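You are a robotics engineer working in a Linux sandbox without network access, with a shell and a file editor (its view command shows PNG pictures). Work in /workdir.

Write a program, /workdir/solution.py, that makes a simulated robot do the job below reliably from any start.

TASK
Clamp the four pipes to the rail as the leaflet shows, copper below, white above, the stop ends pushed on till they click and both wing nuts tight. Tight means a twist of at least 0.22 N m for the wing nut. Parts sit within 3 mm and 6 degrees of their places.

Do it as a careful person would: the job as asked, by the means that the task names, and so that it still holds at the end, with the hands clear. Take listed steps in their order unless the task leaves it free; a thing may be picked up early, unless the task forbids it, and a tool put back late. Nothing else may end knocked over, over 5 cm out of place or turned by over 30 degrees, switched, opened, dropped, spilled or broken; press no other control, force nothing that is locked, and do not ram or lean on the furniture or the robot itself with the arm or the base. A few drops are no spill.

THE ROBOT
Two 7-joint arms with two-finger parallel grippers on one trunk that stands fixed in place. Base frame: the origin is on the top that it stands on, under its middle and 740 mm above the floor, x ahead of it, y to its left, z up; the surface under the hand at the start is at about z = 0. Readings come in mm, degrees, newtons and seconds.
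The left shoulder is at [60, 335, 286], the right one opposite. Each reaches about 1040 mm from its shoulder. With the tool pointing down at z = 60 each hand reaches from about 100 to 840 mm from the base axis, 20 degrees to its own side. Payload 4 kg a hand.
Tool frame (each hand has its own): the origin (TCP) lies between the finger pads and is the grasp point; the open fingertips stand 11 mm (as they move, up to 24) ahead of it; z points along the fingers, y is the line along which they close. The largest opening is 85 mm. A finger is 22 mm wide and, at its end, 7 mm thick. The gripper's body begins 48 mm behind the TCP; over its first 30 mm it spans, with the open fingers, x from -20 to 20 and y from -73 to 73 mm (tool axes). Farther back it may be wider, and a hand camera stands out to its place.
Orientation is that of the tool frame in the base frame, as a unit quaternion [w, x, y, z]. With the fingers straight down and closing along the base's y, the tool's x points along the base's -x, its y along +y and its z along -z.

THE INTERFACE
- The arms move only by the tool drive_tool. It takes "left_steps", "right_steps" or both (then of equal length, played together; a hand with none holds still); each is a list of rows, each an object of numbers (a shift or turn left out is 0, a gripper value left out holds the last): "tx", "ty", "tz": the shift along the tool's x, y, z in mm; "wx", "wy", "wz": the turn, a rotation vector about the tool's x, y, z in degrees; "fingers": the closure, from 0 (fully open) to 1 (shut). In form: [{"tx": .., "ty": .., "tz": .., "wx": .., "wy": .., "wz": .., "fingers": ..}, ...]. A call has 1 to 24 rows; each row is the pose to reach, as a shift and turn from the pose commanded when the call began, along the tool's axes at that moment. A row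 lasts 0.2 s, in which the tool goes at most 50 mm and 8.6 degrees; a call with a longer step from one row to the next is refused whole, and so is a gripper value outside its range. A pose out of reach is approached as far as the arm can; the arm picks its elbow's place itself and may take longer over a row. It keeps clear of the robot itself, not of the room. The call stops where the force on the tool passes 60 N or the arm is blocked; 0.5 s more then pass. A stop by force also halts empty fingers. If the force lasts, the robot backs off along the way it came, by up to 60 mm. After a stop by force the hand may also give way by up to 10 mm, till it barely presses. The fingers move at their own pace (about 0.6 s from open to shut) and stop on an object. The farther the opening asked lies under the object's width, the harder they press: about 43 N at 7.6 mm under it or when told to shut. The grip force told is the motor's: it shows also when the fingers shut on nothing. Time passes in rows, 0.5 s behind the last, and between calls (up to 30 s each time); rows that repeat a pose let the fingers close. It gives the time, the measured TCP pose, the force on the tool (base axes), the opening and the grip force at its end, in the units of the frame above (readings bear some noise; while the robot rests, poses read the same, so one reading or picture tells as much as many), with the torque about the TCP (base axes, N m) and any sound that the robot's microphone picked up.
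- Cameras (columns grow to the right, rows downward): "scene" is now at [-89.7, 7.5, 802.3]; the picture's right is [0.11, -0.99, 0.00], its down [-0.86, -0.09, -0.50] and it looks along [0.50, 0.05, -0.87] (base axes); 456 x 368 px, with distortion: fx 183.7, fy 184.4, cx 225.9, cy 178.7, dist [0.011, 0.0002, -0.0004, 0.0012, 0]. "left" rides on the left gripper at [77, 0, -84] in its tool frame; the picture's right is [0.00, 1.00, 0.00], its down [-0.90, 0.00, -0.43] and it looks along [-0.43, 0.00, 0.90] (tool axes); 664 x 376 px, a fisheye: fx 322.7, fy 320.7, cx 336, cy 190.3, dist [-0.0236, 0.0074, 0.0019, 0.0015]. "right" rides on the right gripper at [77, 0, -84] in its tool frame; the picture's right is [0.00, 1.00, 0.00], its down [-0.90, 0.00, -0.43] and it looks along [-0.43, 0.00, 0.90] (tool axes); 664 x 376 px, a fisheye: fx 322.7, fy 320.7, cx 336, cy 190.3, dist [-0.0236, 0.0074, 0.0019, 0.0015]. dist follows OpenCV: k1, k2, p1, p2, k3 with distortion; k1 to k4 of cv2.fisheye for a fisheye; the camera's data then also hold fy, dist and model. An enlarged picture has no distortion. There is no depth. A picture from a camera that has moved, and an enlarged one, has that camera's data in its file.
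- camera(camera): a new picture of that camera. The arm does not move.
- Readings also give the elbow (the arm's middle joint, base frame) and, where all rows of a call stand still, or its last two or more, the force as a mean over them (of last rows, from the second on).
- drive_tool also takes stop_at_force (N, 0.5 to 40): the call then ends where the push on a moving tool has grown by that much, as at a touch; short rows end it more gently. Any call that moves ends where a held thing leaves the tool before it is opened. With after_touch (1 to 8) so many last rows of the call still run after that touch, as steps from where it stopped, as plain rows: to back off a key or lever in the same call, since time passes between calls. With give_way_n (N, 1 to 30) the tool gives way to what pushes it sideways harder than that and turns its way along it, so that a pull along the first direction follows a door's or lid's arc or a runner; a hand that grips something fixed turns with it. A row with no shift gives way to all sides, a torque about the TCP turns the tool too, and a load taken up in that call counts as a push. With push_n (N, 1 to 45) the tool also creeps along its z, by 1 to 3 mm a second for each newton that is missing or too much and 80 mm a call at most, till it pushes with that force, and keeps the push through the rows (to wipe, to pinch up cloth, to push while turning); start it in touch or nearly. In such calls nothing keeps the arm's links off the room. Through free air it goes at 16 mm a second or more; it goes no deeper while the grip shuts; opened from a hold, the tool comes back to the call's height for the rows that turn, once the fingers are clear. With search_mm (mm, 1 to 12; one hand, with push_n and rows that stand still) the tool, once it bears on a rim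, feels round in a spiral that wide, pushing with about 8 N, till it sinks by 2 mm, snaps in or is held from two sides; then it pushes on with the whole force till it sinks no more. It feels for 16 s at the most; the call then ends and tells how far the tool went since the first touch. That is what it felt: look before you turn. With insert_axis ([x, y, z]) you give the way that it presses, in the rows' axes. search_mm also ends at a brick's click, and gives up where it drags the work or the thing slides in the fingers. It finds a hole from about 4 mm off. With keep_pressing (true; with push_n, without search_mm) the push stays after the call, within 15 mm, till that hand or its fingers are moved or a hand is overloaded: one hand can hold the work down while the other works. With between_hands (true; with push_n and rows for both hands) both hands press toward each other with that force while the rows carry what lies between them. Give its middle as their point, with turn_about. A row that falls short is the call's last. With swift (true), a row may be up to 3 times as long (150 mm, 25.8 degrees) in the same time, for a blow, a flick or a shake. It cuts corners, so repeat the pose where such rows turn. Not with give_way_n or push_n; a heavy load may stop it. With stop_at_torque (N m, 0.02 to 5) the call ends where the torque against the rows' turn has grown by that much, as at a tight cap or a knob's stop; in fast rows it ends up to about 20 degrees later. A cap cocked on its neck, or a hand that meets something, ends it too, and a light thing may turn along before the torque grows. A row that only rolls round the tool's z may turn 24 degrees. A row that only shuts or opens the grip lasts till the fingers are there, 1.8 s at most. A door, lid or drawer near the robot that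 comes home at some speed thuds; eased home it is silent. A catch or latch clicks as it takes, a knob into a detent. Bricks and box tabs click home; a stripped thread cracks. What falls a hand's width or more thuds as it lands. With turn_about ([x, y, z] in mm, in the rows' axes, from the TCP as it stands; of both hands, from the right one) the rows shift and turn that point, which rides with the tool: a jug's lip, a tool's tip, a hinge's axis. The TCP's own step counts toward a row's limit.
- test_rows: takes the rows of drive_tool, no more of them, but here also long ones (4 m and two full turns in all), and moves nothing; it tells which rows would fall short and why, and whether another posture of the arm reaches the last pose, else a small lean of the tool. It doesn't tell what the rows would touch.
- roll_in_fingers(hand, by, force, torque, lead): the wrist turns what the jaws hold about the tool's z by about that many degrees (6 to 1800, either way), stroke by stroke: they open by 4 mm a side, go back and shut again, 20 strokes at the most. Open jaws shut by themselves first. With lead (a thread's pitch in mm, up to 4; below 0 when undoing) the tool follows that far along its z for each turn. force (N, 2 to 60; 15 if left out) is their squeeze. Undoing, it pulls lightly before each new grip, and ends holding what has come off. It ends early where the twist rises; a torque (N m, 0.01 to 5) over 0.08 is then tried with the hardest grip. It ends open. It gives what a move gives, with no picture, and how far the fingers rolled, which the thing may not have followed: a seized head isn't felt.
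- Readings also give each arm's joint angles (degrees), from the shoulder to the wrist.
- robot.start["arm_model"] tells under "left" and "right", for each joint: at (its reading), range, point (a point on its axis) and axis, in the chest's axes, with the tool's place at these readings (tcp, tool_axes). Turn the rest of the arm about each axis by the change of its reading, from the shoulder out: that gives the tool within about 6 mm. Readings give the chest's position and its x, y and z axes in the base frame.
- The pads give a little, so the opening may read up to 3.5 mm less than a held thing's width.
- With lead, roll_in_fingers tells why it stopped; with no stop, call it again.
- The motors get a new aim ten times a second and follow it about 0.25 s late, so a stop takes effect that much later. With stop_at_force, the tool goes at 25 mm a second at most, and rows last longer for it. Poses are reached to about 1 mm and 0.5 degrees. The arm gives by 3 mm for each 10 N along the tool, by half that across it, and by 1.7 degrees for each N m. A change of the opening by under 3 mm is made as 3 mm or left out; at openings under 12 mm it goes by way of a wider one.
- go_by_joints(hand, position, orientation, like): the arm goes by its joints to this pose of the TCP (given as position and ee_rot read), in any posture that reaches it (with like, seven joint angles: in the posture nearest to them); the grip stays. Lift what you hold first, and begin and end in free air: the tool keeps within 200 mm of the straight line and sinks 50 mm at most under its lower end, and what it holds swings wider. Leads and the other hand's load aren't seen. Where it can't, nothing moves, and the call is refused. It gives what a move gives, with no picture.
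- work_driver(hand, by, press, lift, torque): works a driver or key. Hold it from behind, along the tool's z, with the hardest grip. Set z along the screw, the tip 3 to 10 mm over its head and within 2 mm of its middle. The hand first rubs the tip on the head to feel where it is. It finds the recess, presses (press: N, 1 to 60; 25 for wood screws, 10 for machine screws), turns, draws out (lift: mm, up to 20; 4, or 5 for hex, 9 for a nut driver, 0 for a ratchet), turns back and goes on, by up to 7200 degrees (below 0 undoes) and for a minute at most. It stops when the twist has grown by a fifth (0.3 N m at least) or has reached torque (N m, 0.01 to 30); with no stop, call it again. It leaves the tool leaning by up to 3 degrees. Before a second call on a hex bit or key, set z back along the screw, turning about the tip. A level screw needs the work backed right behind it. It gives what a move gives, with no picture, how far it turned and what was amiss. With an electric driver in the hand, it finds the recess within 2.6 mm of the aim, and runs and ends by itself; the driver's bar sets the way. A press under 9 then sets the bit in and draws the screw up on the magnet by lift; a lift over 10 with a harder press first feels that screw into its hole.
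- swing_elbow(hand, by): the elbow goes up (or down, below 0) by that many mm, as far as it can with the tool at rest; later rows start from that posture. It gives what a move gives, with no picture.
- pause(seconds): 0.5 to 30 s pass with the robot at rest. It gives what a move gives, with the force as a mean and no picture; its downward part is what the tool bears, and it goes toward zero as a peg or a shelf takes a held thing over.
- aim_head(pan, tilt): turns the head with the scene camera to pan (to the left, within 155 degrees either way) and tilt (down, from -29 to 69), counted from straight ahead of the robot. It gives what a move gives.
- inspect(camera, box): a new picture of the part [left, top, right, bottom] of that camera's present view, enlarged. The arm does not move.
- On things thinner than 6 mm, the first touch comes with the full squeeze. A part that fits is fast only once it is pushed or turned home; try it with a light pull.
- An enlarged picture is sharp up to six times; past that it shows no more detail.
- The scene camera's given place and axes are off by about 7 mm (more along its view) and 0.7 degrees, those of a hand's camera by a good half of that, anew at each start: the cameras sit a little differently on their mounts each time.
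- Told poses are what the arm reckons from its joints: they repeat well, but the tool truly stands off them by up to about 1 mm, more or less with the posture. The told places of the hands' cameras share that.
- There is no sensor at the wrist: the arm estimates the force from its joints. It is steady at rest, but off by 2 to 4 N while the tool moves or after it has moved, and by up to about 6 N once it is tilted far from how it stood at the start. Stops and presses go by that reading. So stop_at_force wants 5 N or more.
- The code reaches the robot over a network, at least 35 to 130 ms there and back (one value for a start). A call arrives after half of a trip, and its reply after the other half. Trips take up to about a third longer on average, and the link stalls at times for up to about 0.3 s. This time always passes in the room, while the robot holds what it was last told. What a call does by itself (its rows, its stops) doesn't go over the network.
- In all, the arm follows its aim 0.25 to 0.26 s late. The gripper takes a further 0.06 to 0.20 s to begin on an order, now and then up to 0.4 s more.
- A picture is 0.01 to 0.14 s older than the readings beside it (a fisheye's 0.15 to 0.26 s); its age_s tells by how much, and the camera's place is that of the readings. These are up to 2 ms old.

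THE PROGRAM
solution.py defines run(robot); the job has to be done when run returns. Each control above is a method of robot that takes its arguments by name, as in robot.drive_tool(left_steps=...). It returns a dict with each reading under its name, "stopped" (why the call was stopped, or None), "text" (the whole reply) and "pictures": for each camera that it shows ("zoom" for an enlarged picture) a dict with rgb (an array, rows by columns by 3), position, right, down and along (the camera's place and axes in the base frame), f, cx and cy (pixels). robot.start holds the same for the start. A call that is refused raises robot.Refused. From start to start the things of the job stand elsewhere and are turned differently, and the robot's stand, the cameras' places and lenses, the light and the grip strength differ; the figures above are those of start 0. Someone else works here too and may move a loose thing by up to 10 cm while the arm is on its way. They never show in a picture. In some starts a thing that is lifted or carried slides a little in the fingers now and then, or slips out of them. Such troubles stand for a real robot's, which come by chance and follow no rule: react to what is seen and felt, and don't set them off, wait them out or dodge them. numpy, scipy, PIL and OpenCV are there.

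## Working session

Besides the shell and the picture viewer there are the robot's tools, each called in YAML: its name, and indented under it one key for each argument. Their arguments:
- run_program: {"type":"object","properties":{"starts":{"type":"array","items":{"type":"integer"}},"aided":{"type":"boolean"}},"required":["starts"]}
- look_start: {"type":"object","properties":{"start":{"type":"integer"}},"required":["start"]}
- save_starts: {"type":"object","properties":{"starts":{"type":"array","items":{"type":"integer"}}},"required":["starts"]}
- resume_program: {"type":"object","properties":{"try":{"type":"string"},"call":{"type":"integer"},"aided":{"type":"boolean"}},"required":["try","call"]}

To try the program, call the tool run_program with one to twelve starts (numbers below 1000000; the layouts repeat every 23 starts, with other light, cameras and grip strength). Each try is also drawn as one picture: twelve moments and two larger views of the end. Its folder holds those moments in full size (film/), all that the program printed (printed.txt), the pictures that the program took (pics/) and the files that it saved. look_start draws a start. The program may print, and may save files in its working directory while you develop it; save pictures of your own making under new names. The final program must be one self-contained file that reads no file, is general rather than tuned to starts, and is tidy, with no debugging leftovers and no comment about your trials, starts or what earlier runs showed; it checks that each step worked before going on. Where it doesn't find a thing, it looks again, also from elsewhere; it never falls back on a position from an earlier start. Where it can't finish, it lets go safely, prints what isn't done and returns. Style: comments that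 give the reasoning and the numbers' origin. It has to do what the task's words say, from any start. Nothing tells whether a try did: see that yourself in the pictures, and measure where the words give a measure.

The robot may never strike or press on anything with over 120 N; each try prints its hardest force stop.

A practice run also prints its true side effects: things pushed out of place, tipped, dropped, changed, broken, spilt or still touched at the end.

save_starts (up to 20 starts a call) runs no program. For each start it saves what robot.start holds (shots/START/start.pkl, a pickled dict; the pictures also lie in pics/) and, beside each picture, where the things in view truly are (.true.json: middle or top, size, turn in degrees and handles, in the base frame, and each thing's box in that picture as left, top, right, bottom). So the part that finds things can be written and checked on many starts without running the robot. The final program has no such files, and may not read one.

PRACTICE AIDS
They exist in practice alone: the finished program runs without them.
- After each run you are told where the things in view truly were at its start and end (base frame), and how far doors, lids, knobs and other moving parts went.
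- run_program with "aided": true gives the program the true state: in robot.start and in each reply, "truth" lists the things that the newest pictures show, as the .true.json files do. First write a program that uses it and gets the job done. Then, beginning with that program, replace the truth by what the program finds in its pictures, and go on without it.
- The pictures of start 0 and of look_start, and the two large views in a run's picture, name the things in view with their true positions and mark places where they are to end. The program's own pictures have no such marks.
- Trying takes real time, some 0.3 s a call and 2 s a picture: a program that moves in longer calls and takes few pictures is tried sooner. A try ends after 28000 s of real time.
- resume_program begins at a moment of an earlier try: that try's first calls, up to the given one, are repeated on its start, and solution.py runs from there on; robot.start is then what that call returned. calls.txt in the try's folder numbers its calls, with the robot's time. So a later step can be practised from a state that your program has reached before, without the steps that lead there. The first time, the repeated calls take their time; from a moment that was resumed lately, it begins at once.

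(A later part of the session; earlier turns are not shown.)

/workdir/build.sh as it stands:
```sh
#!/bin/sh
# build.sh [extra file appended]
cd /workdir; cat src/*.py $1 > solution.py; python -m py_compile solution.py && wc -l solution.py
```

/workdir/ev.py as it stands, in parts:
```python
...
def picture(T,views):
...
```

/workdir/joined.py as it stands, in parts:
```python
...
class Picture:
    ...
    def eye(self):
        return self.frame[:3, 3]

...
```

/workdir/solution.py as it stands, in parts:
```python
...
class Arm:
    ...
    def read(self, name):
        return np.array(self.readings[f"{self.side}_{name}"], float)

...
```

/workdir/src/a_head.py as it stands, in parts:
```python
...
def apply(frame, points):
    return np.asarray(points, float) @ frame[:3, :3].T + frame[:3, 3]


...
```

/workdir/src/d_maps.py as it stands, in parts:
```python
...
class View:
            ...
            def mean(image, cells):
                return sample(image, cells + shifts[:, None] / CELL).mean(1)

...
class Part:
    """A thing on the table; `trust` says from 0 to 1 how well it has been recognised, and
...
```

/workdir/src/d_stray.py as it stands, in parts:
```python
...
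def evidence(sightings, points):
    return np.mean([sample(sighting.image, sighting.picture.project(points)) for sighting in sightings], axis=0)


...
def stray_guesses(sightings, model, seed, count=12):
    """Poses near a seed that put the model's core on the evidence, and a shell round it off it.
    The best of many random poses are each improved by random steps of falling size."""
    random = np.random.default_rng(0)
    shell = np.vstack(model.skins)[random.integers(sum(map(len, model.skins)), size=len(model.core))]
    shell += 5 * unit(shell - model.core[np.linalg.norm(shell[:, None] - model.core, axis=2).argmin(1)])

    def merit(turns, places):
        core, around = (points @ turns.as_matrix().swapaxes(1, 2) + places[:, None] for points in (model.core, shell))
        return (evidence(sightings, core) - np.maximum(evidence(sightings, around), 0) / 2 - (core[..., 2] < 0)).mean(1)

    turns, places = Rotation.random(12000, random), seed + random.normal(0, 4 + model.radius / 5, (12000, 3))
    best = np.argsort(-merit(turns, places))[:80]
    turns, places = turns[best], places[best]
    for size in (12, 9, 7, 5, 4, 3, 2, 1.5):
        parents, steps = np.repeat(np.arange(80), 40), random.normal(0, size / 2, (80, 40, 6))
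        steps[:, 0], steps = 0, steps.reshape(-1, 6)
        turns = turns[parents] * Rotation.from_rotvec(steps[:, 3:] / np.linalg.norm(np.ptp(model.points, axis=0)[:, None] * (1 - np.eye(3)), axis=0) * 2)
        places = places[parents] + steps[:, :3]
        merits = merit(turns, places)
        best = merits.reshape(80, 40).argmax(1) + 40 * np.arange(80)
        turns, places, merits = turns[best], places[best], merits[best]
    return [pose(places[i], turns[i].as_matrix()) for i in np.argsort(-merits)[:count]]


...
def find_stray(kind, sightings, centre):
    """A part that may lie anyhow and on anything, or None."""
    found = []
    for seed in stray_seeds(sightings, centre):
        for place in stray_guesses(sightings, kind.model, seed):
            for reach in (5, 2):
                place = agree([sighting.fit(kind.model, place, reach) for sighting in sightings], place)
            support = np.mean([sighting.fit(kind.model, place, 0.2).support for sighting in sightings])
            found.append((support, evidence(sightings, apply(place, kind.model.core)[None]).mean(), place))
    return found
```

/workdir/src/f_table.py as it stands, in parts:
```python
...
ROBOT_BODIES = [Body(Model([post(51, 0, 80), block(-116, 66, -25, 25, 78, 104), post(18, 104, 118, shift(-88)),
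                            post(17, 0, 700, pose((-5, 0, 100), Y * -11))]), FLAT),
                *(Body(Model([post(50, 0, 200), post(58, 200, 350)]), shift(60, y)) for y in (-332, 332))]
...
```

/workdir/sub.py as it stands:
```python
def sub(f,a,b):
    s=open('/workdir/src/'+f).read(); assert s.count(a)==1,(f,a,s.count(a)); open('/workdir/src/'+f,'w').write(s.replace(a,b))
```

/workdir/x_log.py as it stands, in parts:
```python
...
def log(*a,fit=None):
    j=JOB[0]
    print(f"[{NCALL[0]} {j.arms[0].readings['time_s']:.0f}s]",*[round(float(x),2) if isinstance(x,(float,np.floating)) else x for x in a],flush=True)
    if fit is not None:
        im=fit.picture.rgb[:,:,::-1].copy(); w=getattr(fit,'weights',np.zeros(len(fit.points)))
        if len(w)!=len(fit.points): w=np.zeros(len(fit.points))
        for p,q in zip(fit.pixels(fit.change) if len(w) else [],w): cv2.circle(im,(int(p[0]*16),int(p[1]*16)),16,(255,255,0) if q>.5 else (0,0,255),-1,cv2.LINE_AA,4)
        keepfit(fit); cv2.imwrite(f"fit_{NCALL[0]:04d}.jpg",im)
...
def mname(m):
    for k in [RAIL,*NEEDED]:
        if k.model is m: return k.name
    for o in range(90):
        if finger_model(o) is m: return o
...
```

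```bash
cd /workdir && cat src/h_job.py; sed -n 1,250p src/i_steps.py
```

```text
# ----------------------------------------------------------------------------- the job

# Places to look from, for the left hand (x, y, z, yaw, pitch); the right hand mirrors them.
FIRST_LOOKS = [(560, 170, 340, 180, -15), (330, 230, 360, 180, -15), (210, 130, 360, 90, -15)]
MORE_LOOKS = [[(250, 300, 260, 180, 10), (300, 0, 260, 135, -10), (480, 60, 260, 90, -15), (650, 250, 260, 90, -15),
               (680, 400, 260, 90, -15)],
              [(100, 130, 280, -130, 20), (-80, 130, 260, -90, 20)]]
PARK = (400, 560, 380)                          # beside the work and over the leaflet
PASSAGE = [(320, 170), (110, 115), (-110, 115)]  # between an arm's column and the mast


class Job:
    """The two arms, and what is known of the table."""

    def __init__(self, robot):
        readings = dict(robot.start)
        self.robot, self.table = robot, Table()
        self.arms = [Arm(robot, readings, side) for side in ("left", "right")]
        self.planner = Planner(self.table, self.arms)
        self.handled = None     # the kind of part that a hand last went for
        self.mishaps = {}       # for each kind, where a part of it last went astray

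    def other(self, arm):
        return self.arms[arm is self.arms[0]]

    # ---- moving about

    def route(self, arm, goal, then, opening):
        """A path that keeps the hand and its load clear of the room, and that the arm can follow
        on to the poses `then`. Paths may rise, go by the passage, and turn the wrist either way."""
        start = arm.aim
        passage = np.array(PASSAGE) * (1, arm.sign)
        detours = [passage[:0]] + [passage[i:j][::way] for i in range(3) for j in range(i + 1, 4)
                                   for way in ((1, -1) if j > i + 1 else (1,))]
        least_turn = wrap(yaw_and_pitch(goal)[0] - yaw_and_pitch(start)[0])
        onward = [blend(first, second, share) for first, second in zip([goal, *then], then) for share in (0.5, 1)]
        paths, costs, rehearsals = [], [], []
        for height, detour, turn in itertools.product((0, 165, 210, 280, 380), detours, least_turn + np.array([-360, 0, 360])):
            ends = np.maximum([start[2, 3], goal[2, 3]], height)
            rises = ends - (start[2, 3], goal[2, 3])
            if abs(turn) > 440 or (height and rises.sum() < 10):
                continue
            corners = np.c_[np.vstack([start[:2, 3], detour, goal[:2, 3]]), np.linspace(*ends, len(detour) + 2)]
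            length = np.linalg.norm(np.diff(corners, axis=0), axis=1).sum()
            path = sweep(start, goal, corners, turn, min(int(max(length / 47, abs(turn) / 24)) + 2, 19))
            # A pose is repeated at a corner, which the lagging arm would cut.
            paths.append(path[:1] * 2 * bool(rises[0]) + path[1:-1] + path[-1:] * 2 * bool(rises[1]) + [goal])
            costs.append((length + 2 * rises.sum()) / 200 + abs(turn) / 150)
            path = sweep(start, goal, corners, turn, 20)
            rehearsals.append([(start + path[0]) / 2] + path + [blend(path[-1], goal, 0.5), goal] + onward)
        strains = arm.chain.rehearse(arm.read("joint angles"), np.array(rehearsals))
        costs += strains.max(1) / 2 + strains[:, -1]
        points = Body(hand_model(opening), FLAT).points
        if arm.load:
            points = np.vstack([points, arm.load.body.points])
        bodies = self.table.bodies() + [Body(hand_model(WIDE_OPEN), self.other(arm).pose)]
        margin = min(18, *[clearance(apply(tool, points), bodies) - 2 for tool in (start, goal)])
        clear = (paths[index] for index in np.argsort(costs) if all(
            clearance(apply(tool, points), bodies) > margin
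            for first, second in zip([start] + paths[index], paths[index]) for tool in creep(first, second, 25)[1:]))
        for path in itertools.islice(clear, 5):
            if arm.reaches(path + list(then)):
                return path
        raise OutOfReach(f"the {arm.side} arm has no way to {goal[:3, 3].round()}")

    def travel(self, arm, goal, then=(), alone=True, opening=WIDE_OPEN):
        """Go to a pose through free air, with the other arm out of the way; an empty hand opens."""
        if alone:
            self.park(self.other(arm))
        # Right beside the other arm's column, the robot allows hardly any move but one away from it.
        away = (arm.aim[:3, 3] - self.other(arm).chain.shoulder) * (1, 1, 0)
        if np.linalg.norm(away) < 185 and gap(arm.aim, goal)[0] > 70:
            arm.drive([shift(*35 * unit(away)) @ arm.aim])
        arm.lift_elbow()
        if arm.load:
            arm.move(self.route(arm, goal, then, arm.opening))
        else:
            arm.move(self.route(arm, goal, then, opening), opening)

    def go_to_any(self, arm, goals):
        """Go to the handiest of some poses that the arm can get to."""
        for goal in sorted(goals, key=lambda tool: arm.chain.cost(tool) + gap(arm.aim, tool)[1] / 200)[:4]:
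            with contextlib.suppress(OutOfReach):
                return self.travel(arm, goal)
        raise OutOfReach(f"the {arm.side} arm has no way to {goals[0][:3, 3].round()}")

    def park(self, arm):
        """Go aside, with the hand turned about as it is now, but away from the last joint's ends."""
        place = np.array(PARK) * (1, arm.sign, 1)
        if np.linalg.norm(arm.aim[:3, 3] - place) > 20:
            roll = np.clip(-arm.sign * arm.read("joint angles")[6], -100, 100)
            self.travel(arm, tool_pose(place, arm.bearing(place) + 180 + roll), alone=False)

    # ---- looking

    def tour(self, looks):
        """Yield an arm with a wide picture from each of the places that it can get to."""
        for arm in sorted(self.arms, key=lambda arm: abs(arm.aim[1, 3])):
            for x, y, z, yaw, pitch in looks:
                with contextlib.suppress(OutOfReach):
                    self.travel(arm, tool_pose((x, arm.sign * y, z), arm.sign * yaw, pitch))
                    yield arm, arm.look()

    def view(self, picture, fingers):
        view = View(picture, ROBOT_BODIES + [fingers])
        self.table.map(view)
        return view

    def survey(self):
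        """Find the rail, calibrate both cameras on it, and then find the leaflet and the parts."""
        shots, rails = [], []
        for looks in (FIRST_LOOKS, MORE_LOOKS[0]):
            for arm, picture in self.tour(looks):
                shots.append((arm, picture, arm.fingers))
                rails += self.view(picture, arm.fingers).find([RAIL], self.table.top)
            rail = max(rails, key=lambda part: part.trust, default=None)
            if rail and rail.trust > POSSIBLE:
                break
        else:
            raise Hopeless("the rail wasn't found")
        self.table.rail = rail.pose
        self.table.find_leaflet()
        for arm in sorted(self.arms, key=lambda arm: abs(arm.aim[1, 3])):
            self.calibrate(arm)
        self.table.bare[:] = False
        views = [self.view(picture.corrected(arm.correction), fingers) for arm, picture, fingers in shots]
        self.table.find_leaflet()
        for view in views:
            self.table.note(view)
        self.search(MORE_LOOKS, NEEDED)

    def search(self, tours, kinds):
        """Look from more places for as long as parts of these kinds are missing."""
        for looks in tours:
            if self.table.missing(kinds):
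                for arm, picture in self.tour(looks):
                    self.table.note(self.view(picture, arm.fingers))
                    if not self.table.missing(kinds):
                        return

    def calibrate(self, arm):
        """Views from four sides tell the camera's offset, which turns with the hand, from the rail's place."""
        bearing, fits = arm.bearing(self.table.rail[:3, 3]), []
        for roll, pitch, distance, aside in ((50, -15, 300, -100), (135, 10, 290, 100), (225, -25, 310, -100),
                                             (310, 0, 290, 100), (180, -10, 350, 0), (90, -10, 350, 0)):
            if len(fits) < 4:
                with contextlib.suppress(OutOfReach):
                    self.travel(arm, arm.lookout(self.table.rail[:3, 3], bearing + roll, pitch, distance, aside))
                    picture = arm.look_at(Body(RAIL.model, self.table.rail), 25)
                    fit = Fit(picture, RAIL.model, self.table.rail, self.table.rail, [9, 9, 7, 1, 1, 2], [arm.fingers],
                              grid(span(18, 1.5), span(18, 1.5), span(9, 4.5), [0], [0], span(1.5, 0.75)))
                    fits += [fit] if fit.support > 0.55 else []
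        if len(fits) < 3:
            raise Hopeless(f"the {arm.side} camera doesn't see the rail well enough")
        arm.correction, arm.rail = calibrate(fits, self.table.rail)
        self.table.rail = arm.rail

    # ---- taking and leaving parts

    def candidates(self, kind):
        """The loose parts of a kind, after a search if none is known."""
        if not any(part.kind is kind and part.trust > SURE for part in self.table.loose):
            self.recover(kind)
        return [part for part in self.table.loose if part.kind is kind]

    def look_about(self, arm, point):
        """Bring the list of loose parts up to date round a point."""
        bearing = arm.bearing(point)
        lookouts = [arm.lookout(point * (1, 1, 0), bearing + roll, pitch, 330)
                    for roll in range(60, 301, 60) for pitch in (-20, 0, 20)]
        with contextlib.suppress(OutOfReach):
            self.go_to_any(arm, lookouts)
        self.table.note(self.view(arm.look(), arm.fingers))

    def look_for_stray(self, kind, point):
        """Look from all round a point for a part that has fallen onto something."""
        arm, sightings = min(self.arms, key=lambda arm: gap(arm.aim, shift(*point))[0]), []
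        point = np.r_[point[:2], 40]
        for roll in (60, 180, 300, 120, 240):
            with contextlib.suppress(OutOfReach):
                if len(sightings) < 3:
                    self.go_to_any(arm, [arm.lookout(point, arm.bearing(point) + roll, pitch, 320) for pitch in (-15, 0, 10)])
                    picture = arm.look_at(Body(Model([post(FALL, 0, 1)]), shift(*point)), 30)
                    sightings.append(Sighting(picture, kind, self.table.things() + [(arm.fingers, "dark")]))
                    keep_sighting(kind, point, picture, self.table.things() + [(arm.fingers, "dark")])
        part = find_stray(kind, sightings, point) if len(sightings) > 1 else None
        if part:
            self.table.loose = [other for other in self.table.loose
                                if other.trust > SURE or not part.overlaps(other)] + [part]

    def recover(self, kind):
        """Search for as long as a part of this kind is missing: where it went astray, all over the
        table, and on the rail."""
        if self.table.missing([kind]) and kind in self.mishaps:
            self.look_for_stray(kind, self.mishaps[kind])
        self.search([FIRST_LOOKS] + MORE_LOOKS, [kind])
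        if self.table.missing([kind]):
            self.look_for_stray(kind, self.table.rail[:3, 3])

    def examine(self, arm, part):
        """Measure a part from close by. If it isn't as expected, see what is there instead."""
        picture, screens = arm.look_at(part.body, 15), [arm.fingers] + ROBOT_BODIES
        fit = best_fit(picture, part.kind, [part.pose] + part.guesses, screens, 8)
        if fit.support < 0.75 and part.kind in SMALL:
            fit = best_fit(picture, part.kind, [fit.pose] + [pose(part.pose[:3, 3] * (1, 1, 0), Z * yaw) @ rest
                                                             for rest in part.kind.rests for yaw in (0, 30, 60)], screens, 15)
        log("examine", part.kind.name, fit.support, twist(inverse(part.pose) @ fit.pose), fit=fit)
        if fit.support > 0.6:
            part.pose, part.trust, part.guesses = fit.pose, 1.0, []
            return True
        self.table.loose.remove(part)
        self.look_about(arm, part.pose[:3, 3])
        # If it seems from afar to be just there again, it doesn't lie flat, or it is something else.
        doubles = [other for other in self.table.loose if other.kind is part.kind and other.trust < 1
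                   and gap(other.pose, part.pose)[0] < 12]
        self.table.loose = [other for other in self.table.loose if other not in doubles]
        if part.trust > SURE and self.table.missing([part.kind]):
            self.look_for_stray(part.kind, part.pose[:3, 3])
        return False

    def approach(self, plan):
        """Go to where the part is seen well: over the grasp, or for a pipe higher up and crosswise."""
        arm, place = plan.arm, plan.part.pose
        try:
            if plan.part.kind.model is PIPE_MODEL:
                self.go_to_any(arm, [arm.lookout(place[:3, 3], heading(place[:3, 0]) + turn, pitch, 250)
                                     for turn in (-90, 90) for pitch in (-15, 10)])
            else:
                self.travel(arm, raised(plan.grasp, HOVER), then=[plan.grasp])
        except OutOfReach:
            self.planner.barred.append((arm, plan.grasp))
            return False
        return True

    def take(self, plan, goal, fitters):
        """Measure a plan's part, plan again, and pick it up. Returns the new plan if the part is ready to
        be fitted; one that had to be tipped or moved is set down again."""
        arm, part = plan.arm, plan.part
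        if part.stray or self.approach(plan) and self.examine(arm, part):
            plan = self.planner.choose([part], goal, fitters)
            if plan and plan.arm is arm and self.pick(plan):
                if plan.placement is not None:
                    return plan
                self.set_down(arm, plan.last_pitch, goal, fitters)
        return None

    def fetch(self, kind, goal, fitters):
        """Take a part in a grasp that suits its place."""
        misses = 0
        for _ in range(14):
            plan = self.planner.choose(self.candidates(kind), goal, fitters)
            if plan is None:
                misses += 1
                if misses == 3:
                    raise Hopeless(f"no {kind.name} is in sight and within reach")
                self.table.loose = [part for part in self.table.loose if part.kind is not kind]
                self.planner.barred = []
            elif plan := self.take(plan, goal, fitters):
                return plan
        raise Setback(f"no {kind.name} could be got ready")

    def clear_workspace(self):
        """Move away the loose parts that lie too near the rail, while they can still be got at."""
        for _ in range(8):
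            for part in self.table.loose:
                goal = next((goal for kind, goal in STEPS[len(self.table.fitted):] if kind is part.kind), None)
                plan = goal is not None and self.planner.must_move(part, goal) and self.planner.choose([part], goal, ())
                if plan and (part.stray or len(self.table.fitted) >= 2):    # the lowest clamps are in nobody's way
                    log("clear", part.kind.name, (inverse(self.table.rail) @ part.pose)[:3, 3])
                    self.take(plan, goal, ())
                    break
            else:
                return

    def pick(self, plan):
        arm, part = plan.arm, plan.part
        log("pick", arm.side, part.kind.name, plan.cost, plan.grasp[:3, 3], np.array(yaw_and_pitch(plan.grasp)), plan.opening, plan.placement is not None)
        self.handled, hover = part.kind, raised(plan.grasp, HOVER)
        try:
            self.travel(arm, hover, then=[plan.grasp, raised(plan.grasp, 70)], opening=plan.opening)
        except OutOfReach:
            self.planner.barred.append((arm, plan.grasp))
            return False
        arm.move([raised(plan.grasp, 55)])
        if is_shallow(plan):
            # The fingertips find what it lies on, and rise by a little more than the 1.3 mm
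            # that they reach further as they close.
            short = arm.feel(raised(plan.grasp, -1.8), beyond=3, force=5)
            arm.move([at_height(arm.aim, arm.pose[2, 3] + 1.6)])
        else:
            short = arm.feel(plan.grasp, force=8)
        log("  short", short, arm.read("wrist_force"))
        self.table.loose.remove(part)
        if short > 2.5:
            raise Setback(f"the {arm.side} hand met something on its way to the {part.kind.name}")
        arm.close_on(plan.width)
        arm.load, arm.pitch = Part(part.kind, plan.hold), yaw_and_pitch(plan.grasp)[1]
        arm.rise()
        return True

    def check_load(self, arm):
        """Measure how the part sits in the hand. It can only slide and turn in the plane of the pads."""
        load = arm.load
        picture = arm.look_at(Body(load.kind.model, arm.pose @ load.pose), 15)
        tool = picture.told @ inverse(arm.mount)
        body, about = Body(load.kind.model, tool @ load.pose), tool @ shift(z=12)
        along = FIXED if body.model is PIPE_MODEL else 6    # a pipe's ends are out of sight
        # The search also goes a little sideways, by as much as the camera's calibration may be off.
        trials = grid(span(along, along / 4) if along > 1 else [0], span(1.6, 0.8), span(6, 1.5), [0], span(12, 3), [0])
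        fits = [Fit(picture, *body, about, [along / 2, 1, 3, FIXED, 5, FIXED], [arm.fingers], choice)
                for choice in (None, trials)]
        fit = fits[int(fits[1].support > fits[0].support + 0.03)]
        log("in hand", load.kind.name, fit.support, fit.change, arm.opening, fit=fit)
        if fit.support < 0.4:
            raise Setback(f"the {load.kind.name} has shifted in the {arm.side} hand")
        change, sight = fit.change * (1, 0, 1, 0, 1, 0), unit((load.pose - arm.mount)[:3, 3] * (1, 0, 1))
        # Only its size tells how far the part is from the camera, and that is good to about 2 percent.
        if abs(change[:3] @ sight) < 2.5:
            change[:3] -= sight * (change[:3] @ sight)
        load.pose = inverse(tool) @ fit.placed(change)

    def set_down(self, arm, pitch, goal=None, fitters=()):
        """Put the load on a free spot of the table."""
        for _ in range(4):
            plan = self.planner.parking(arm, pitch, goal, fitters)
            if plan is None:
                break
            log("set down", plan.cost, plan.part.pose[:3, 3], np.array(yaw_and_pitch(plan.grasp)))
            try:
                self.travel(arm, raised(plan.grasp, HOVER), then=[plan.grasp])
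            except OutOfReach:
                self.planner.barred.append((arm, plan.grasp))
                continue
            try:
                self.check_load(arm)
                doubt = 8
            except Setback:
                doubt = 40
            target = plan.part.pose @ inverse(arm.load.pose)
            target = raised(target, max(-lowest(target, arm.width), 0))
            arm.move([raised(target, 50)])
            short = arm.feel(target, beyond=5, force=5)
            log("  short", short, arm.read("wrist_force"))
            if short < doubt:
                self.table.loose.append(plan.part)
                arm.leave(plan.opening)
                return
            arm.move([raised(target, HOVER)])
            self.table.note(self.view(arm.look(), arm.fingers))
            self.planner.barred.append((arm, plan.grasp))
        raise Setback("there is no room to set a part down")

    # ---- fitting parts

    def bring(self, plan, place):
        """Carry the load to over its place, and return the tool's pose that puts it there."""
        arm = plan.arm
        target = place @ inverse(arm.load.pose)
        try:
            self.travel(arm, raised(target, self.under_studs(arm, place) + 22), then=[target])
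        except OutOfReach:
            self.planner.barred.append((arm, target))
            raise
        self.check_load(arm)
        return place @ inverse(arm.load.pose)

    def under_studs(self, arm, place):
        """How far the load's bottom is below the studs' tips, once it is in its place."""
        return arm.rail[2, 3] + STUD_TOP - apply(place, arm.load.kind.model.points)[:, 2].min()

    def place_of(self, plan):
        """Where the load is to be, as the arm reckons it. A pipe or stop end keeps its roll."""
        return plan.arm.rail @ plan.placement

    def seat(self, arm, target):
        """Lower the load till it bears, and leave it. That has to be at the right height, but for
        the few millimetres that it may have slid in the fingers."""
        short = arm.feel(target, beyond=4)
        log("  seat", short, arm.read("wrist_force"))
        if not -3.5 < short < 7.5:
            raise Setback(f"the {arm.load.kind.name} came to rest {short:.0f} mm off its height")
        arm.leave(room(target, arm.width, self.table.assembly(arm.rail), (12, 8))[1])

    def thread(self, plan):
        """Put a clamp or a cover over its stud. If it lands on the stud's tip, try round about."""
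        arm, place = plan.arm, self.place_of(plan)
        self.bring(plan, place)
        height = self.under_studs(arm, place)
        for nudge in NUDGES:
            target = shift(*nudge) @ place @ inverse(arm.load.pose)
            arm.move([raised(target, height + 6)])
            short = arm.feel(raised(target, height - 6), slow=10)
            log("  entry", nudge, short, arm.read("wrist_force"))
            if short < 2:
                # Fingertips that reach past a cover meet the clamp below; it drops the rest of the way.
                floor = arm.rail[2, 3] + STUD_TOP - height
                return self.seat(arm, raised(target, max(floor - lowest(target, arm.width), 0)))
            arm.move([raised(arm.aim, 8)])
            self.check_load(arm)
        raise Setback(f"the {arm.load.kind.name} doesn't go over the stud")

    def lay(self, plan):
        """Lay a pipe in its grooves. If it is tilted a little, they right it as it is let go."""
        target = self.bring(plan, self.place_of(plan))
        plan.arm.move([raised(target, 25)])
        self.seat(plan.arm, target)
```

```bash
cd /workdir && sed -n 251,541p src/i_steps.py; cat x_log.py; cat st.py scan.py dev.py
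```

```text
    def regrip(self, arm, grasp, kind, alone=True, margin=10):
        """Grip a part that is on the rail."""
        width = kind.widths[1]
        self.travel(arm, raised(grasp, HOVER), then=[grasp], alone=alone, opening=width + margin)
        arm.move([raised(grasp, 40)])
        if arm.feel(grasp, force=8) > 2.5:
            raise Setback(f"the {arm.side} hand met something on its way to the {kind.name}")
        arm.close_on(width)

    def hold(self, pipe, alone):
        """Grip a pipe in the clamps. 30 mm off its middle and leaning by 8 degrees, the hand is
        clear of both the nearer stud and the hand at the stop end."""
        grasp = self.holder.rail @ pipe.pose @ tool_pose((-30, 0, 0), 0, 8) @ shift(z=PIPE_RADIUS - 1.5 - tip(22))
        self.regrip(self.holder, grasp, pipe.kind, alone)

    def release(self, pipe, grasp):
        """Slide a held pipe along its grooves to its place, and let go."""
        self.holder.move([shift(*-pipe.pose[0, 3] * self.holder.rail[:3, 0]) @ grasp] * 2)
        pipe.pose[0, 3] = 0
        self.holder.leave(32)

    def pipe_for(self, goal):
        return next(part for part in self.table.fitted if part.kind.model is PIPE_MODEL
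                    and np.allclose(part.pose[1:3, 3], goal[1:3, 3]))

    def push_on(self, plan):
        """Bring a stop end's mouth over its pipe, which the other hand holds, and push it home."""
        arm, pipe = plan.arm, self.pipe_for(plan.placement)
        # Its mouth begins 5 mm before the pipe's end, and it goes on by 22 mm.
        place = arm.rail @ shift(pipe.pose[0, 3] + 27) @ plan.placement
        self.bring(plan, place)
        self.hold(pipe, alone=False)
        for nudge in NUDGES:
            self.check_load(arm)
            start = shift(*arm.rail[:3, 1:3] @ nudge) @ place @ inverse(arm.load.pose)
            if gap(arm.aim, start)[0] > 40:
                arm.move([raised(start, 40)])
                if arm.feel(start, force=8) > 2:
                    raise Setback("something is in the stop end's way")
            arm.move([start])
            short = arm.feel(shift(*-11 * arm.rail[:3, 0]) @ start, slow=11)
            log("  mouth", nudge, short, arm.read("wrist_force"))
            if short < 3:
                return self.push_home(pipe)
            arm.move([start])
        raise Setback("the stop end doesn't go over the pipe")

    def push_home(self, pipe):
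        """Push till the click; push fits take up to 45 N. The arms give by about 5 mm and a degree
        for 10 N, so each step also makes up for what they have given."""
        arm, holder, way = self.pusher, self.holder, -self.pusher.rail[:3, 0]
        # A wrist joint bears 9 N m, or 30 N at the fingers. With the elbow aside, two of them share the load.
        arm.swing_elbow(-70)
        goals, grasp, arm.load = {hand: hand.pose for hand in self.arms}, holder.aim, None
        for _ in range(24):
            goals[arm] = shift(*way * (way @ (arm.pose - goals[arm])[:3, 3] + 4)) @ goals[arm]
            reply = self.drive_both({hand: blend(hand.pose, goal, 0.75) @ inverse(hand.pose) @ hand.aim
                                     for hand, goal in goals.items()})
            push, clicked = -way @ arm.read("wrist_force"), "snap" in str(reply.get("heard"))
            log("  push", way @ (arm.pose - holder.pose)[:3, 3], push, way @ holder.read("wrist_force"), twist(inverse(goals[arm]) @ arm.pose), twist(inverse(goals[holder]) @ holder.pose), reply.get("heard"), reply["stopped"])
            if clicked or push > 50 or reply["stopped"] or arm.opening < 20:
                break
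        self.drive_both({hand: hand.pose for hand in self.arms})
        arm.leave(38)
        self.release(pipe, grasp)
        if not clicked:
            raise Setback("the stop end didn't click")

    def drive_both(self, goals):
        reply = self.arms[0].call("drive_tool", **{f"{arm.side}_steps": [arm.row(goal)] * 2 for arm, goal in goals.items()})
        for arm, goal in goals.items():
            arm.aim = arm.pose if reply["stopped"] else goal
        return reply

    def turn(self, arm, axis, angle, lead=0.0, step=22.0, **options):
        """Turn the hand clockwise about an upright axis, following a thread. Returns the angle turned."""
        turned, about = 0.0, shift(*axis)
        for size in np.diff(np.linspace(0, angle, int(abs(angle) / min(170, 22 * step)) + 2)):
            def after(part):
                return shift(z=-lead * part / 360) @ about @ spin(Z, -part) @ inverse(about) @ arm.aim

            rows = [arm.row(after(part)) for part in np.linspace(0, size, int(abs(size) / step) + 2)[1:]]
            reply = arm.call("drive_tool", **{f"{arm.side}_steps": rows + rows[-1:]}, **options)
            size -= wrap(heading(arm.pose[:3, 0]) - heading(after(size)[:3, 0])) if reply["stopped"] else 0
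            arm.aim, turned = after(size), turned + size
            if reply["stopped"]:
                break
        arm.mind_load()
        return turned

    def screw_on(self, plan):
        """Start a wing nut on its stud, and then turn it down."""
        arm, place = plan.arm, self.place_of(plan)
        seated = self.bring(plan, place)[2, 3]
        meeting = seated + self.under_studs(arm, place)     # the hand's height as the nut meets the stud
        for nudge in NUDGES[:7]:
            axis = place[:2, 3] + nudge
            arm.move([shift(*(axis - (arm.aim @ arm.load.pose)[:2, 3])) @ at_height(arm.aim, meeting + 8)])
            self.turn(arm, axis, arm.roll - 330)
            short = arm.feel(at_height(arm.aim, meeting), slow=5, beyond=4, force=5)
            arm.drive([at_height(arm.aim, arm.pose[2, 3] - 1.2)])
            log("  touch", nudge, short, arm.pose[2, 3], arm.read("wrist_force"))
            self.turn(arm, axis, 300, LEAD)
            # A nut that has taken the thread holds the hand back from rising.
            height = arm.pose[2, 3]
            arm.drive([at_height(arm.aim, height + 3)])
            log("  pull", height, arm.pose[2, 3], arm.read("wrist_force"), arm.read("moment"))
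            if arm.pose[2, 3] < height + 1.3:
                arm.load = None
                arm.drive([at_height(arm.aim, height)])
                return self.tighten(arm, axis, seated + short + 0.5)    # the stud's tip enters by 0.5 mm
        raise Setback("the wing nut doesn't take the thread")

    def tighten(self, arm, axis, seated):
        """Turn a nut in strokes of half a turn till it is tight; the hand is then at the height `seated`."""
        idle = [0]      # what the twist reads while the nut runs free
        while arm.aim[2, 3] > seated - 2:
            if arm.roll < 168:
                arm.grip(56)    # the wings span 42 mm
                self.turn(arm, axis, -180)
                arm.close_on(NUT.widths[1])
            stroke, near = min(arm.roll - 12, 180), arm.aim[2, 3] < seated + 2
            stroke -= self.turn(arm, axis, stroke, LEAD, 9 if near else 22, stop_at_torque=0.5)
            log("  stroke", stroke, arm.roll, arm.pose[2, 3] - seated, arm.aim[2, 3] - seated, arm.opening, arm.read("wrist_force"), arm.read("moment"))
            twists = [arm.read("moment")[2]]
            idle += twists if stroke < 1 and arm.aim[2, 3] > seated + 0.7 else []
            while stroke > 1:
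                stroke -= self.turn(arm, axis, min(4, stroke), LEAD)
                twists.append(arm.read("moment")[2])
                log("    ", stroke, arm.read("moment"), np.mean(idle))
                if np.mean(twists[-2:]) - np.mean(idle) > TIGHT:
                    if arm.aim[2, 3] > seated + 2.5:
                        raise Setback("the wing nut is stuck above its seat")
                    return arm.leave(56)
        raise Setback("the wing nut doesn't get tight")

    # ---- checking and mending

    def review(self, kind, goal):
        """See how a part sits on the rail, measured in one picture with the rail itself, and add it to the
        fitted parts if it is there. From above, heights are hard to see; they are felt as a part is put on."""
        arm = self.nearest
        self.go_to_any(arm, [arm.lookout(apply(arm.rail, (0, 0, 40)), heading(arm.rail[:3, 0]) + turn, pitch, 300)
                             for turn in (-90, 90) for pitch in (0, -15)])
        picture = arm.look_at(Body(RAIL.model, arm.rail), 60)
        rail = Fit(picture, RAIL.model, arm.rail, arm.rail, [1.5, 1.5, 0.5, FIXED, FIXED, 0.3],
                   self.table.assembly(arm.rail)[1:] + [arm.fingers, Body(kind.model, arm.rail @ goal)]).pose

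        def measure(part):
            places, screens = [rail @ part.pose], self.table.assembly(rail, part) + [arm.fingers]
            if part.kind is NUT:    # it may stand at any height and turn of its thread
                places = [places[0] @ spin(Z, yaw) for yaw in range(0, 180, 15)]
                slack, trials = [0.7, 0.7, 6, FIXED, FIXED, 10], grid([0], [0], range(0, 9, 2), [0], [0], span(6, 3))
            elif part.kind.is_round:
                slack, trials = [15, 1, FIXED, FIXED, FIXED, 0.3], grid(span(30, 1), [0], [0], [0], [0], [0])
            else:
                slack, trials = [1, 1, 0.3, 0.3, 0.3, 10], grid([0], [0], [0], [0], [0], span(20, 2))
            fit = max((Fit(picture, part.kind.model, place, pose(place[:3, 3], rail[:3, :3]), slack, screens, trials)
                       for place in places), key=lambda fit: fit.support)
            # The part below may have much the same outline, but not the same colour.
            colours = sort_colours(picture, picture.project(apply(fit.pose, part.kind.model.core))[None])
            log("review", part.kind.name, fit.support, colours[part.kind.colours[0]].mean(), fit.change, fit=fit)
            if fit.support < (0.3 if part.kind is NUT else 0.4) or colours[part.kind.colours[0]].mean() < 0.4:
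                return False
            seen = inverse(rail) @ fit.pose
            part.pose = shift(seen[0, 3] - part.pose[0, 3]) @ part.pose if part.kind.is_round else seen
            return True

        part = Part(kind, goal)
        if measure(part):
            self.table.fitted.append(part)
        if kind is STOP_END:
            measure(self.pipe_for(goal))
        return part if part in self.table.fitted else None

    def in_place(self, part, goal):
        """Within half of what the task allows. A bare pipe is centred anyway after its stop end is on."""
        if part.kind.is_round:
            return abs(self.pipe_for(goal).pose[0, 3]) < (1.5 if part.kind is STOP_END else 5)
        return gap(part.pose, goal)[1] < 3

    def straighten(self, part, goal):
        """Slide a pipe to the middle. A clamp or a cover turns on its stud as the fingers close on it."""
        if part.kind.is_round:
            self.hold(self.pipe_for(goal), alone=True)
            return self.release(self.pipe_for(goal), self.holder.aim)
        self.table.fitted.remove(part)
        arm = self.nearest
        self.regrip(arm, self.grasp_on_rail(arm, part.kind, goal), part.kind, margin=20)
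        arm.leave(part.kind.widths[1] + 10)

    def grasp_on_rail(self, arm, kind, place):
        grasps = [(cost, raised(level(arm.rail @ place) @ relative, 1)) for cost, relative, suits in plain_grasps(kind) if suits]
        return min(grasps, key=lambda pair: pair[0] + self.planner.strain(arm, pair[1])
                   + room(pair[1], kind.widths[1], self.table.assembly(arm.rail), (12,))[0])[1]

    def fasten(self, part, goal):
        """Go on with a nut or a stop end that is on, but not yet fast."""
        self.table.fitted.remove(part)
        arm = self.nearest if part.kind is NUT else self.pusher
        grasp = self.grasp_on_rail(arm, part.kind, part.pose)
        if part.kind is NUT:
            self.regrip(arm, grasp, NUT, margin=38)
            self.tighten(arm, (arm.rail @ goal)[:2, 3], grasp[2, 3] + goal[2, 3] - part.pose[2, 3])
        else:
            self.travel(arm, raised(grasp, HOVER), then=[grasp], opening=38)
            self.hold(self.pipe_for(goal), alone=False)
            self.regrip(arm, grasp, STOP_END, alone=False)
            self.push_home(self.pipe_for(goal))

    def let_go(self):
        """After a setback, free the hands and lift them. A load is set down on a free spot,
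        or failing that on whatever is below it."""
        for arm in sorted(self.arms, key=lambda arm: arm.load is not None):
            with contextlib.suppress(Setback):
                if not arm.load:
                    arm.grip(min(max(arm.opening, arm.width) + 10, WIDE_OPEN))
                arm.drive([raised(arm.aim, np.clip(HOVER + 90 - arm.aim[2, 3], 0, HOVER + 20))])
                if arm.load:
                    self.set_down(arm, arm.pitch)
            with contextlib.suppress(Setback):
                if arm.load:
                    arm.feel(at_height(arm.aim, 20))
                    arm.leave(arm.width + 10)

    def fit(self, kind, goal):
        """Carry out one step, and go on trying till it is seen to be done."""
        part, fast = None, False
        for _ in range(7):
            try:
                if part is None:
                    fast = kind not in (STOP_END, NUT)
                    self.clear_workspace()
                    plan = self.fetch(kind, goal, [self.pusher] if kind is STOP_END else self.arms)
                    {STOP_END: self.push_on, NUT: self.screw_on, COPPER: self.lay, WHITE: self.lay}.get(kind, self.thread)(plan)
                elif fast:
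                    self.straighten(part, goal)
                else:
                    self.fasten(part, goal)
                fast = True
                if kind is NUT:     # grey on a grey cover, it is better felt than seen
                    return self.table.fitted.append(Part(kind, goal))
            except Setback as setback:
                print(f"Setback: {setback}.")
                log("SETBACK", setback)
                arm = min(self.arms, key=lambda arm: arm.aim[2, 3])
                spot = self.mishaps[self.handled] = arm.aim[:3, 3]
                self.let_go()
                self.look_about(arm, spot)
            self.table.fitted = [other for other in self.table.fitted if other is not part]
            part = self.review(kind, goal)
            if part is None:
                self.recover(self.handled or kind)
            elif fast and self.in_place(part, goal):
                return
        raise Hopeless(f"the {kind.name} couldn't be fitted")

    @property
    def nearest(self):
        return min(self.arms, key=lambda arm: gap(arm.aim, self.table.rail)[0])

    @property
    def pusher(self):
        """The arm toward which the rail's arrow points."""
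        return max(self.arms, key=lambda arm: arm.chain.shoulder @ self.table.rail[:3, 0])

    @property
    def holder(self):
        return self.other(self.pusher)


LEAD = 1.25     # of the studs' M8 thread
TIGHT = 0.46    # N m; the 0.22 that is asked, and 2.5 times the noise in a mean of two readings
# Where to try next if a part misses its stud or pipe; the holes leave about a millimetre of play.
NUDGES = [np.zeros(2)] + [radius * np.array([np.cos(angle), np.sin(angle)])
                          for radius, count in ((1.3, 6), (2.6, 12)) for angle in np.arange(count) * 2 * np.pi / count]


def run(robot):
    job, done = Job(robot), 0
    try:
        job.survey()
        for kind, goal in STEPS:
            job.fit(kind, goal)
            done += 1
    except (Setback, Hopeless, robot.Refused) as reason:
        print(f"Giving up: {reason}. Not fitted: {', '.join(kind.name for kind, _ in STEPS[done:])}.")
        job.let_go()
    for arm in job.arms:
        with contextlib.suppress(Setback):
            job.park(arm)
import pickle, time, traceback
np.set_printoptions(precision=2,suppress=True,linewidth=200)
LIMIT=2600; VERBOSE=True; JOB=[None]; NCALL=[0]; T0=time.time()
def log(*a,fit=None):
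    j=JOB[0]
    print(f"[{NCALL[0]} {j.arms[0].readings['time_s']:.0f}s]",*[round(float(x),2) if isinstance(x,(float,np.floating)) else x for x in a],flush=True)
    if fit is not None:
        im=fit.picture.rgb[:,:,::-1].copy(); w=getattr(fit,'weights',np.zeros(len(fit.points)))
        if len(w)!=len(fit.points): w=np.zeros(len(fit.points))
        for p,q in zip(fit.pixels(fit.change) if len(w) else [],w): cv2.circle(im,(int(p[0]*16),int(p[1]*16)),16,(255,255,0) if q>.5 else (0,0,255),-1,cv2.LINE_AA,4)
        keepfit(fit); cv2.imwrite(f"fit_{NCALL[0]:04d}.jpg",im)
_oi=Fit.__init__
def _ni(self,*a): self.args=a; _oi(self,*a)
Fit.__init__=_ni
def mname(m):
    for k in [RAIL,*NEEDED]:
        if k.model is m: return k.name
    for o in range(90):
        if finger_model(o) is m: return o
def keepfit(f):
    p,m,g,ab,sl,*r=f.args
    pickle.dump(dict(png=cv2.imencode('.png',p.rgb)[1],pic={k:v for k,v in vars(p).items() if k not in ('rgb','blurs')},model=mname(m),rest=(g,ab,sl),
       screens=[(mname(b[0]),b[1]) for b in (r[0] if r else []) if mname(b[0]) is not None],trials=r[1] if len(r)>1 else None),open(f'fit_{NCALL[0]:04d}.pkl','wb'))
class Counted:
    def __init__(s,r): s.r=r; s.start=r.start; s.Refused=r.Refused
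    def __getattr__(s,n):
        def f(**k):
            NCALL[0]+=1
            out=getattr(s.r,n)(**k)
            if out.get('time_s',0)>s.start['time_s']+LIMIT: raise Hopeless('TEST TIME LIMIT')
            if n!='test_rows' and (out.get('heard') or out.get('stopped') and 'stop_at' not in str(k.keys())): print('   !!',NCALL[0],n,out.get('heard'),out.get('stopped'))
            if n=='test_rows' and 'every row' not in out['text']: print('   ??',NCALL[0],out['text'][:170]) if 'debug' not in globals() else 0
            if n=='drive_tool' and VERBOSE and ('short' in out['text'] or 'reach' in out['text']): print('   ~~',NCALL[0],out['text'][:300].replace('\n',' '),out['left_joint angles'],out['right_joint angles'],out['right_elbow'],out['left_elbow'])
            return out
        return f
KINDS={k.name:k for k in NEEDED}
def save(job,i):
    T=job.table; pk=lambda ps:[(p.kind.name,p.pose,p.trust,p.guesses) for p in ps]
    pickle.dump(dict(i=i,call=NCALL[0],bare=np.packbits(T.bare),top=np.packbits(T.top),rail=T.rail,leaflet=[(b.model.solids[0].low,b.model.solids[0].high,b.pose) for b in T.leaflet],
      stands=[(b.model is RACK,b.pose) for b in T.stands],loose=pk(T.loose),fitted=pk(T.fitted),arms=[(a.correction,a.rail,a.mount,a.aim,None,{k:v for k,v in a.lens.items() if k!='rgb'}) for a in job.arms]),open(f'state_{i:02d}.pkl','wb'))
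    print('SAVED',i,'call',NCALL[0],'cpu',round(time.process_time()),'wall',round(time.time()-T0))
def restore(robot,d):
    st=robot.start; st.setdefault('pictures',{})
    for side,a in zip(('left','right'),d['arms']): st['pictures'][side]=dict(a[5],rgb=np.zeros((376,664,3),np.uint8))
    job=Job(robot); T=job.table; sh=T.bare.shape; up=lambda ps:[Part(KINDS[n],p,t,g) for n,p,t,g in ps]
    T.bare=np.unpackbits(d['bare'])[:T.bare.size].reshape(sh)>0; T.top=np.unpackbits(d['top'])[:T.bare.size].reshape(sh); T.rail=d['rail']
    T.leaflet=[Body(Model([block(l[0],h[0],l[1],h[1],l[2],h[2])]),p) for l,h,p in d['leaflet']]; T.stands=[Body(RACK if r else BATTEN,p) for r,p in d['stands']]
    T.loose,T.fitted=up(d['loose']),up(d['fitted'])
    for a,x in zip(job.arms,d['arms']): a.correction,a.rail,a.mount,a.aim=x[:4]
    NCALL[0]=d['call']
    return job
STATE=None
def run(robot):
    if "debug" in globals(): return debug(robot)
    robot=Counted(robot); first=0
    if STATE:
        import base64,zlib; d=pickle.loads(zlib.decompress(base64.b64decode(STATE))); JOB[0]=job=restore(robot,d); first=d['i']
    else:
        JOB[0]=job=Job(robot); job.survey()
        for a in job.arms: log('cal',twist(a.correction),twist(a.rail))
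        for p in job.table.loose: log(' ',p.kind.name,p.pose[:3,3].round(),p.trust)
    for i,(kind,goal) in list(enumerate(STEPS))[first:]:
        save(job,i)
        try: job.fit(kind,goal)
        except (Setback,Hopeless) as e: traceback.print_exc(); print('SETBACK',e); return
    for a in job.arms:
        with contextlib.suppress(Setback): job.park(a)
    log('DONE')
# offline job from a saved state: job=offline('035_start14',15)
exec(open('/workdir/dev.py').read())
_x=open('/workdir/x_log.py').read()
exec(_x[_x.index('KINDS='):_x.index('STATE=None')]); NCALL=[0]
class Fake:
    class Refused(Exception): pass
def offline(run,i):
    r=Fake(); r.start=pickle.load(open(f"/workdir/shots/{int(run.split('start')[1])%23}/start.pkl",'rb'))
    return restore(r,pickle.load(open(f'/workdir/runs/{run}/state_{i:02d}.pkl','rb')))
# offline: best plan cost for each true part in each layout, with the other parts left out
exec(open('/workdir/st.py').read())
import truthlib
NAME={'green clamp half':GREEN,'black middle clamp':BLACK,'clamp cover plate':COVER,'copper pipe length':COPPER,'white pipe length':WHITE,'wing nut':NUT,'pipe stop end':STOP_END}
def parts(i):
    out=[];rail=None
    for t in truthlib.truth(i):
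        k=NAME.get(t['name'])
        if k: out.append(Part(k,pose([*t['centre'][:2],0],Z*(t['yaw']+90))@k.rests[0]))
    return out
if __name__=='__main__':
  for i in range(23):
    r=Fake(); r.start=pickle.load(open(f"/workdir/shots/{i}/start.pkl",'rb')); job=Job(r); T=job.table
    T.rail=pose((418,-110,0),Z*135)
    for a in job.arms: a.rail=T.rail; a.aim=tool_pose((400,0,300),0)
    T.assembly=lambda *a,**k:[]
    line=[]
    for p in parts(i):
        goal=[g for k,g in STEPS if k is p.kind][0]
        pl=job.planner.choose([p],goal,job.arms); base=6*turns_needed(p.kind,p.pose,goal)
        near=min(np.hypot(*(p.pose[:2,3]-(60,330))),np.hypot(*p.pose[:2,3]))<175
        if pl is None or pl.cost-base>5 or near: line.append(f"{p.kind.name[:5]}({p.pose[0,3]:.0f},{p.pose[1,3]:.0f}):"+(f"{pl.arm.side[0]}{pl.cost-base:.0f}" if pl else 'NONE'))
    print(i,' '.join(line))
import glob, json, pickle, sys, os
SRC=sorted(glob.glob('/workdir/src/*.py'))
open('/workdir/joined.py','w').write(''.join(open(f).read() for f in SRC)); exec(compile(open('/workdir/joined.py').read(),'/workdir/joined.py','exec'))
def log(*a,**k): pass
np.set_printoptions(precision=2,suppress=True,linewidth=150)
def loadpic(path):
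    if path.endswith('.pkl'): return pickle.load(open(path,'rb'))
    d=json.load(open(path[:-4]+'.json')); d['rgb']=cv2.imread(path)[:,:,::-1].copy(); return d
def draw(fit,im=None,k=1):
    if im is None: im=cv2.resize(fit.picture.rgb[:,:,::-1],None,fx=k,fy=k,interpolation=cv2.INTER_CUBIC)
    w=getattr(fit,'weights',np.zeros(len(fit.points)))
    if len(w)!=len(fit.points): w=np.zeros(len(fit.points))
    for p,a in zip(fit.pixels(fit.change),w):
        q=((p+.5)*k-.5)*16
        cv2.circle(im,(int(q[0]),int(q[1])),16,(255,255,0) if a>.5 else (0,0,255),-1,cv2.LINE_AA,4)
    return im
def sheet(ims,cols,path,size=None):
    if size: ims=[cv2.resize(i,None,fx=size/i.shape[1],fy=size/i.shape[1],interpolation=cv2.INTER_AREA) for i in ims]
    h=max(i.shape[0] for i in ims); w=max(i.shape[1] for i in ims)
    ims=[cv2.copyMakeBorder(i,0,h-i.shape[0],0,w-i.shape[1],0) for i in ims]
    while len(ims)%cols: ims.append(np.zeros_like(ims[0]))
    cv2.imwrite(path,np.vstack([np.hstack(ims[r:r+cols]) for r in range(0,len(ims),cols)]))

def loadfit(path):
    d=pickle.load(open(path,'rb')); p=Picture.__new__(Picture); vars(p).update(d['pic'],rgb=cv2.imdecode(d['png'],1),blurs={})
    M=lambda n: finger_model(n) if isinstance(n,int) else {k.name:k for k in [RAIL,*NEEDED]}[n].model
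    return [p,M(d['model']),*d['rest'],[Body(M(n),q) for n,q in d['screens']],d['trials']]
```

```bash
cd /workdir && cat > /tmp/e.py <<'EOF'
from sub import sub
sub('d_stray.py', '''        parents, steps = np.repeat(np.arange(80), 40), random.normal(0, size / 2, (80, 40, 6))
        steps[:, 0], steps = 0, steps.reshape(-1, 6)
        turns = turns[parents] * Rotation.from_rotvec(steps[:, 3:] / np.linalg.norm(np.ptp(model.points, axis=0)[:, None] * (1 - np.eye(3)), axis=0) * 2)
''','''        parents, steps = np.repeat(np.arange(80), 40), random.normal(0, size / 2, (80 * 40, 6))
        steps[::40] = 0
        turns = turns[parents] * Rotation.from_rotvec(steps[:, 3:] / levers)
''')
sub('d_stray.py', '''    turns, places = Rotation.random(12000''','''    levers = np.linalg.norm(np.ptp(model.points, axis=0) * (1 - np.eye(3)), axis=1) / 2
    turns, places = Rotation.random(12000''')
sub('d_stray.py', '''            found.append((support, evidence(sightings, apply(place, kind.model.core)[None]).mean(), place))
    return found
''','''            found.append((support, evidence(sightings, apply(place, kind.model.core)[None]).mean(), place))
    log("stray", kind.name, sorted([(round(a, 2), round(b, 2)) for a, b, _ in found])[::-1][:5])
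    support, colour, place = max(found, key=lambda entry: entry[0] + entry[1] / 2, default=(0, 0, None))
    return Part(kind, place, stray=True) if support > 0.55 and colour > 0.1 else None
''')
EOF
python /tmp/e.py; cat sub.py; cat >> x_log.py <<'EOF'
def keep_sighting(kind,point,picture,things):
    out=[]
    for (m,p),c in things:
        out.append((mname(m) if mname(m) is not None else ('robot',[b.model for b in ROBOT_BODIES].index(m)) if m in [b.model for b in ROBOT_BODIES] else ('leaf',m.solids[0].low,m.solids[0].high),p,c))
    pickle.dump(dict(kind=kind.name,point=point,png=cv2.imencode('.png',picture.rgb)[1],pic={k:v for k,v in vars(picture).items() if k not in ('rgb','blurs')},things=out),open(f'sight_{NCALL[0]:04d}.pkl','wb'))
    cv2.imwrite(f'sight_{NCALL[0]:04d}.jpg',picture.rgb[:,:,::-1])
EOF
time python scan.py; cat x_dbg.py dbg.sh rs.py
```

```text
def sub(f,a,b):
    s=open('/workdir/src/'+f).read(); assert s.count(a)==1,(f,a,s.count(a)); open('/workdir/src/'+f,'w').write(s.replace(a,b))
0 green(205,333):r1 green(130,1):r3 green(107,99):r1 wing (456,177):l7
1 black(-34,225):l4 green(133,227):r3
2 green(162,-9):r2 green(128,52):r2 green(100,170):r1 wing (197,236):l1
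3 black(144,-6):r2 green(128,100):r1 cover(70,184):r1 green(130,241):r2 black(-141,0):l5 green(-64,106):r4 cover(18,228):r4 wing (48,-115):l13
4 green(102,87):r1 black(129,-19):l2 green(86,173):r1
5 green(162,35):r2 green(62,120):r1 cover(218,283):r1
6 green(30,174):r2 green(131,-40):r3 green(135,80):r1
7 green(121,-2):r3 black(-26,102):r3 green(93,83):r1 wing (180,-124):l10
8 green(187,349):r1 green(116,204):r2 green(161,9):r2
9 green(127,42):r2
10 black(-8,188):r2 green(137,-26):l2 green(94,92):r1 cover(172,196):r1
11 green(135,-5):r2 black(29,186):r2
12 green(98,72):r1 cover(218,314):r1
13 green(132,87):r1 green(49,183):r2 cover(200,291):r1
14 green(172,-7):r2 cover(210,245):r1 green(49,106):r1 cover(160,291):l9 wing (624,-68):l13 wing (644,-11):l13
15 green(132,113):r1 green(74,180):r2 cover(178,269):r2
16 green(133,100):r1 green(155,-37):l2 black(181,410):r5 green(72,154):r1 cover(223,276):r1
17 green(151,-13):r2
18 green(143,18):r2 black(-53,144):l8 green(85,68):r1 cover(120,230):r4 wing (520,-57):l13 wing (246,222):r13
19 green(112,198):r1 wing (467,-80):r6
20 green(128,2):r2 black(12,215):r4 cover(194,271):r1
21 green(134,70):r1 green(223,315):r1 green(71,171):r1
22 green(75,123):r1

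def debug(robot):
    import base64,zlib,re
    raw=robot; robot=Counted(robot); d=pickle.loads(zlib.decompress(base64.b64decode(STATE))); JOB[0]=job=restore(robot,d)
    L,R=job.arms; C=np.array([60,335,0.]); out=[]
    for park in ((400,560,380),(300,750,380)):
      job.travel(L,tool_pose(park,L.bearing(np.array(park))+180),alone=False); print('park',park,L.read('joint angles'),L.read('elbow'))
      for az in (-90,-50,-10):
        u=spin(Z,az)[:3,0]
        for rel in (0,90,180,270):
            try: job.travel(R,tool_pose(C+u*250+Z*150,az+180+rel),alone=False,opening=45)
            except Setback as e: print(az,rel,'x'); continue
            line=[]
            for z in (30,85,140,200):
                a,b=[tool_pose(C+u*r+Z*z,az+180+rel) for r in (250,60)]
                t=raw.test_rows(right_steps=[R.row(a),R.row(b)])['text']
                m=re.search(r'row (\d): (.*?); short by ([\d.]+)',t)
                if not m: line.append('ok'); continue
                r=60+float(m[3]); tool=tool_pose(C+u*r+Z*z,az+180+rel)
                line.append(f"{r:.0f}/{clearance(Body(hand_model(45),tool).points,ROBOT_BODIES[1:2]):.0f}{'' if 'other arm' in m[2] else '('+m[2][:24]+')'}{'!' if m[1]=='1' else ''}")
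            print(az,rel,*line)
#!/bin/sh
# dbg.sh run step : resume state + debug() from x_dbg.py
cd /workdir; python rs.py $1 $2; cat x_dbg.py >> solution.py
# rs.py run step : build a solution that resumes from the saved state; prints the call number
import sys,pickle,base64,zlib,subprocess
raw=open(f'/workdir/runs/{sys.argv[1]}/state_{int(sys.argv[2]):02d}.pkl','rb').read()
s=open('/workdir/x_log.py').read().replace('STATE=None','STATE='+repr(base64.b64encode(zlib.compress(raw)).decode()))
open('/workdir/x_res.py','w').write(s); subprocess.run(['/workdir/build.sh','x_res.py']); print('call',pickle.loads(raw)['call'])
real	0m41.546s
user	0m41.296s
sys	0m0.134s
```

```bash
cd /workdir && ./build.sh x_log.py && python -c "import ast;ast.parse(open('solution.py').read())"
```

```text
2262 solution.py
```

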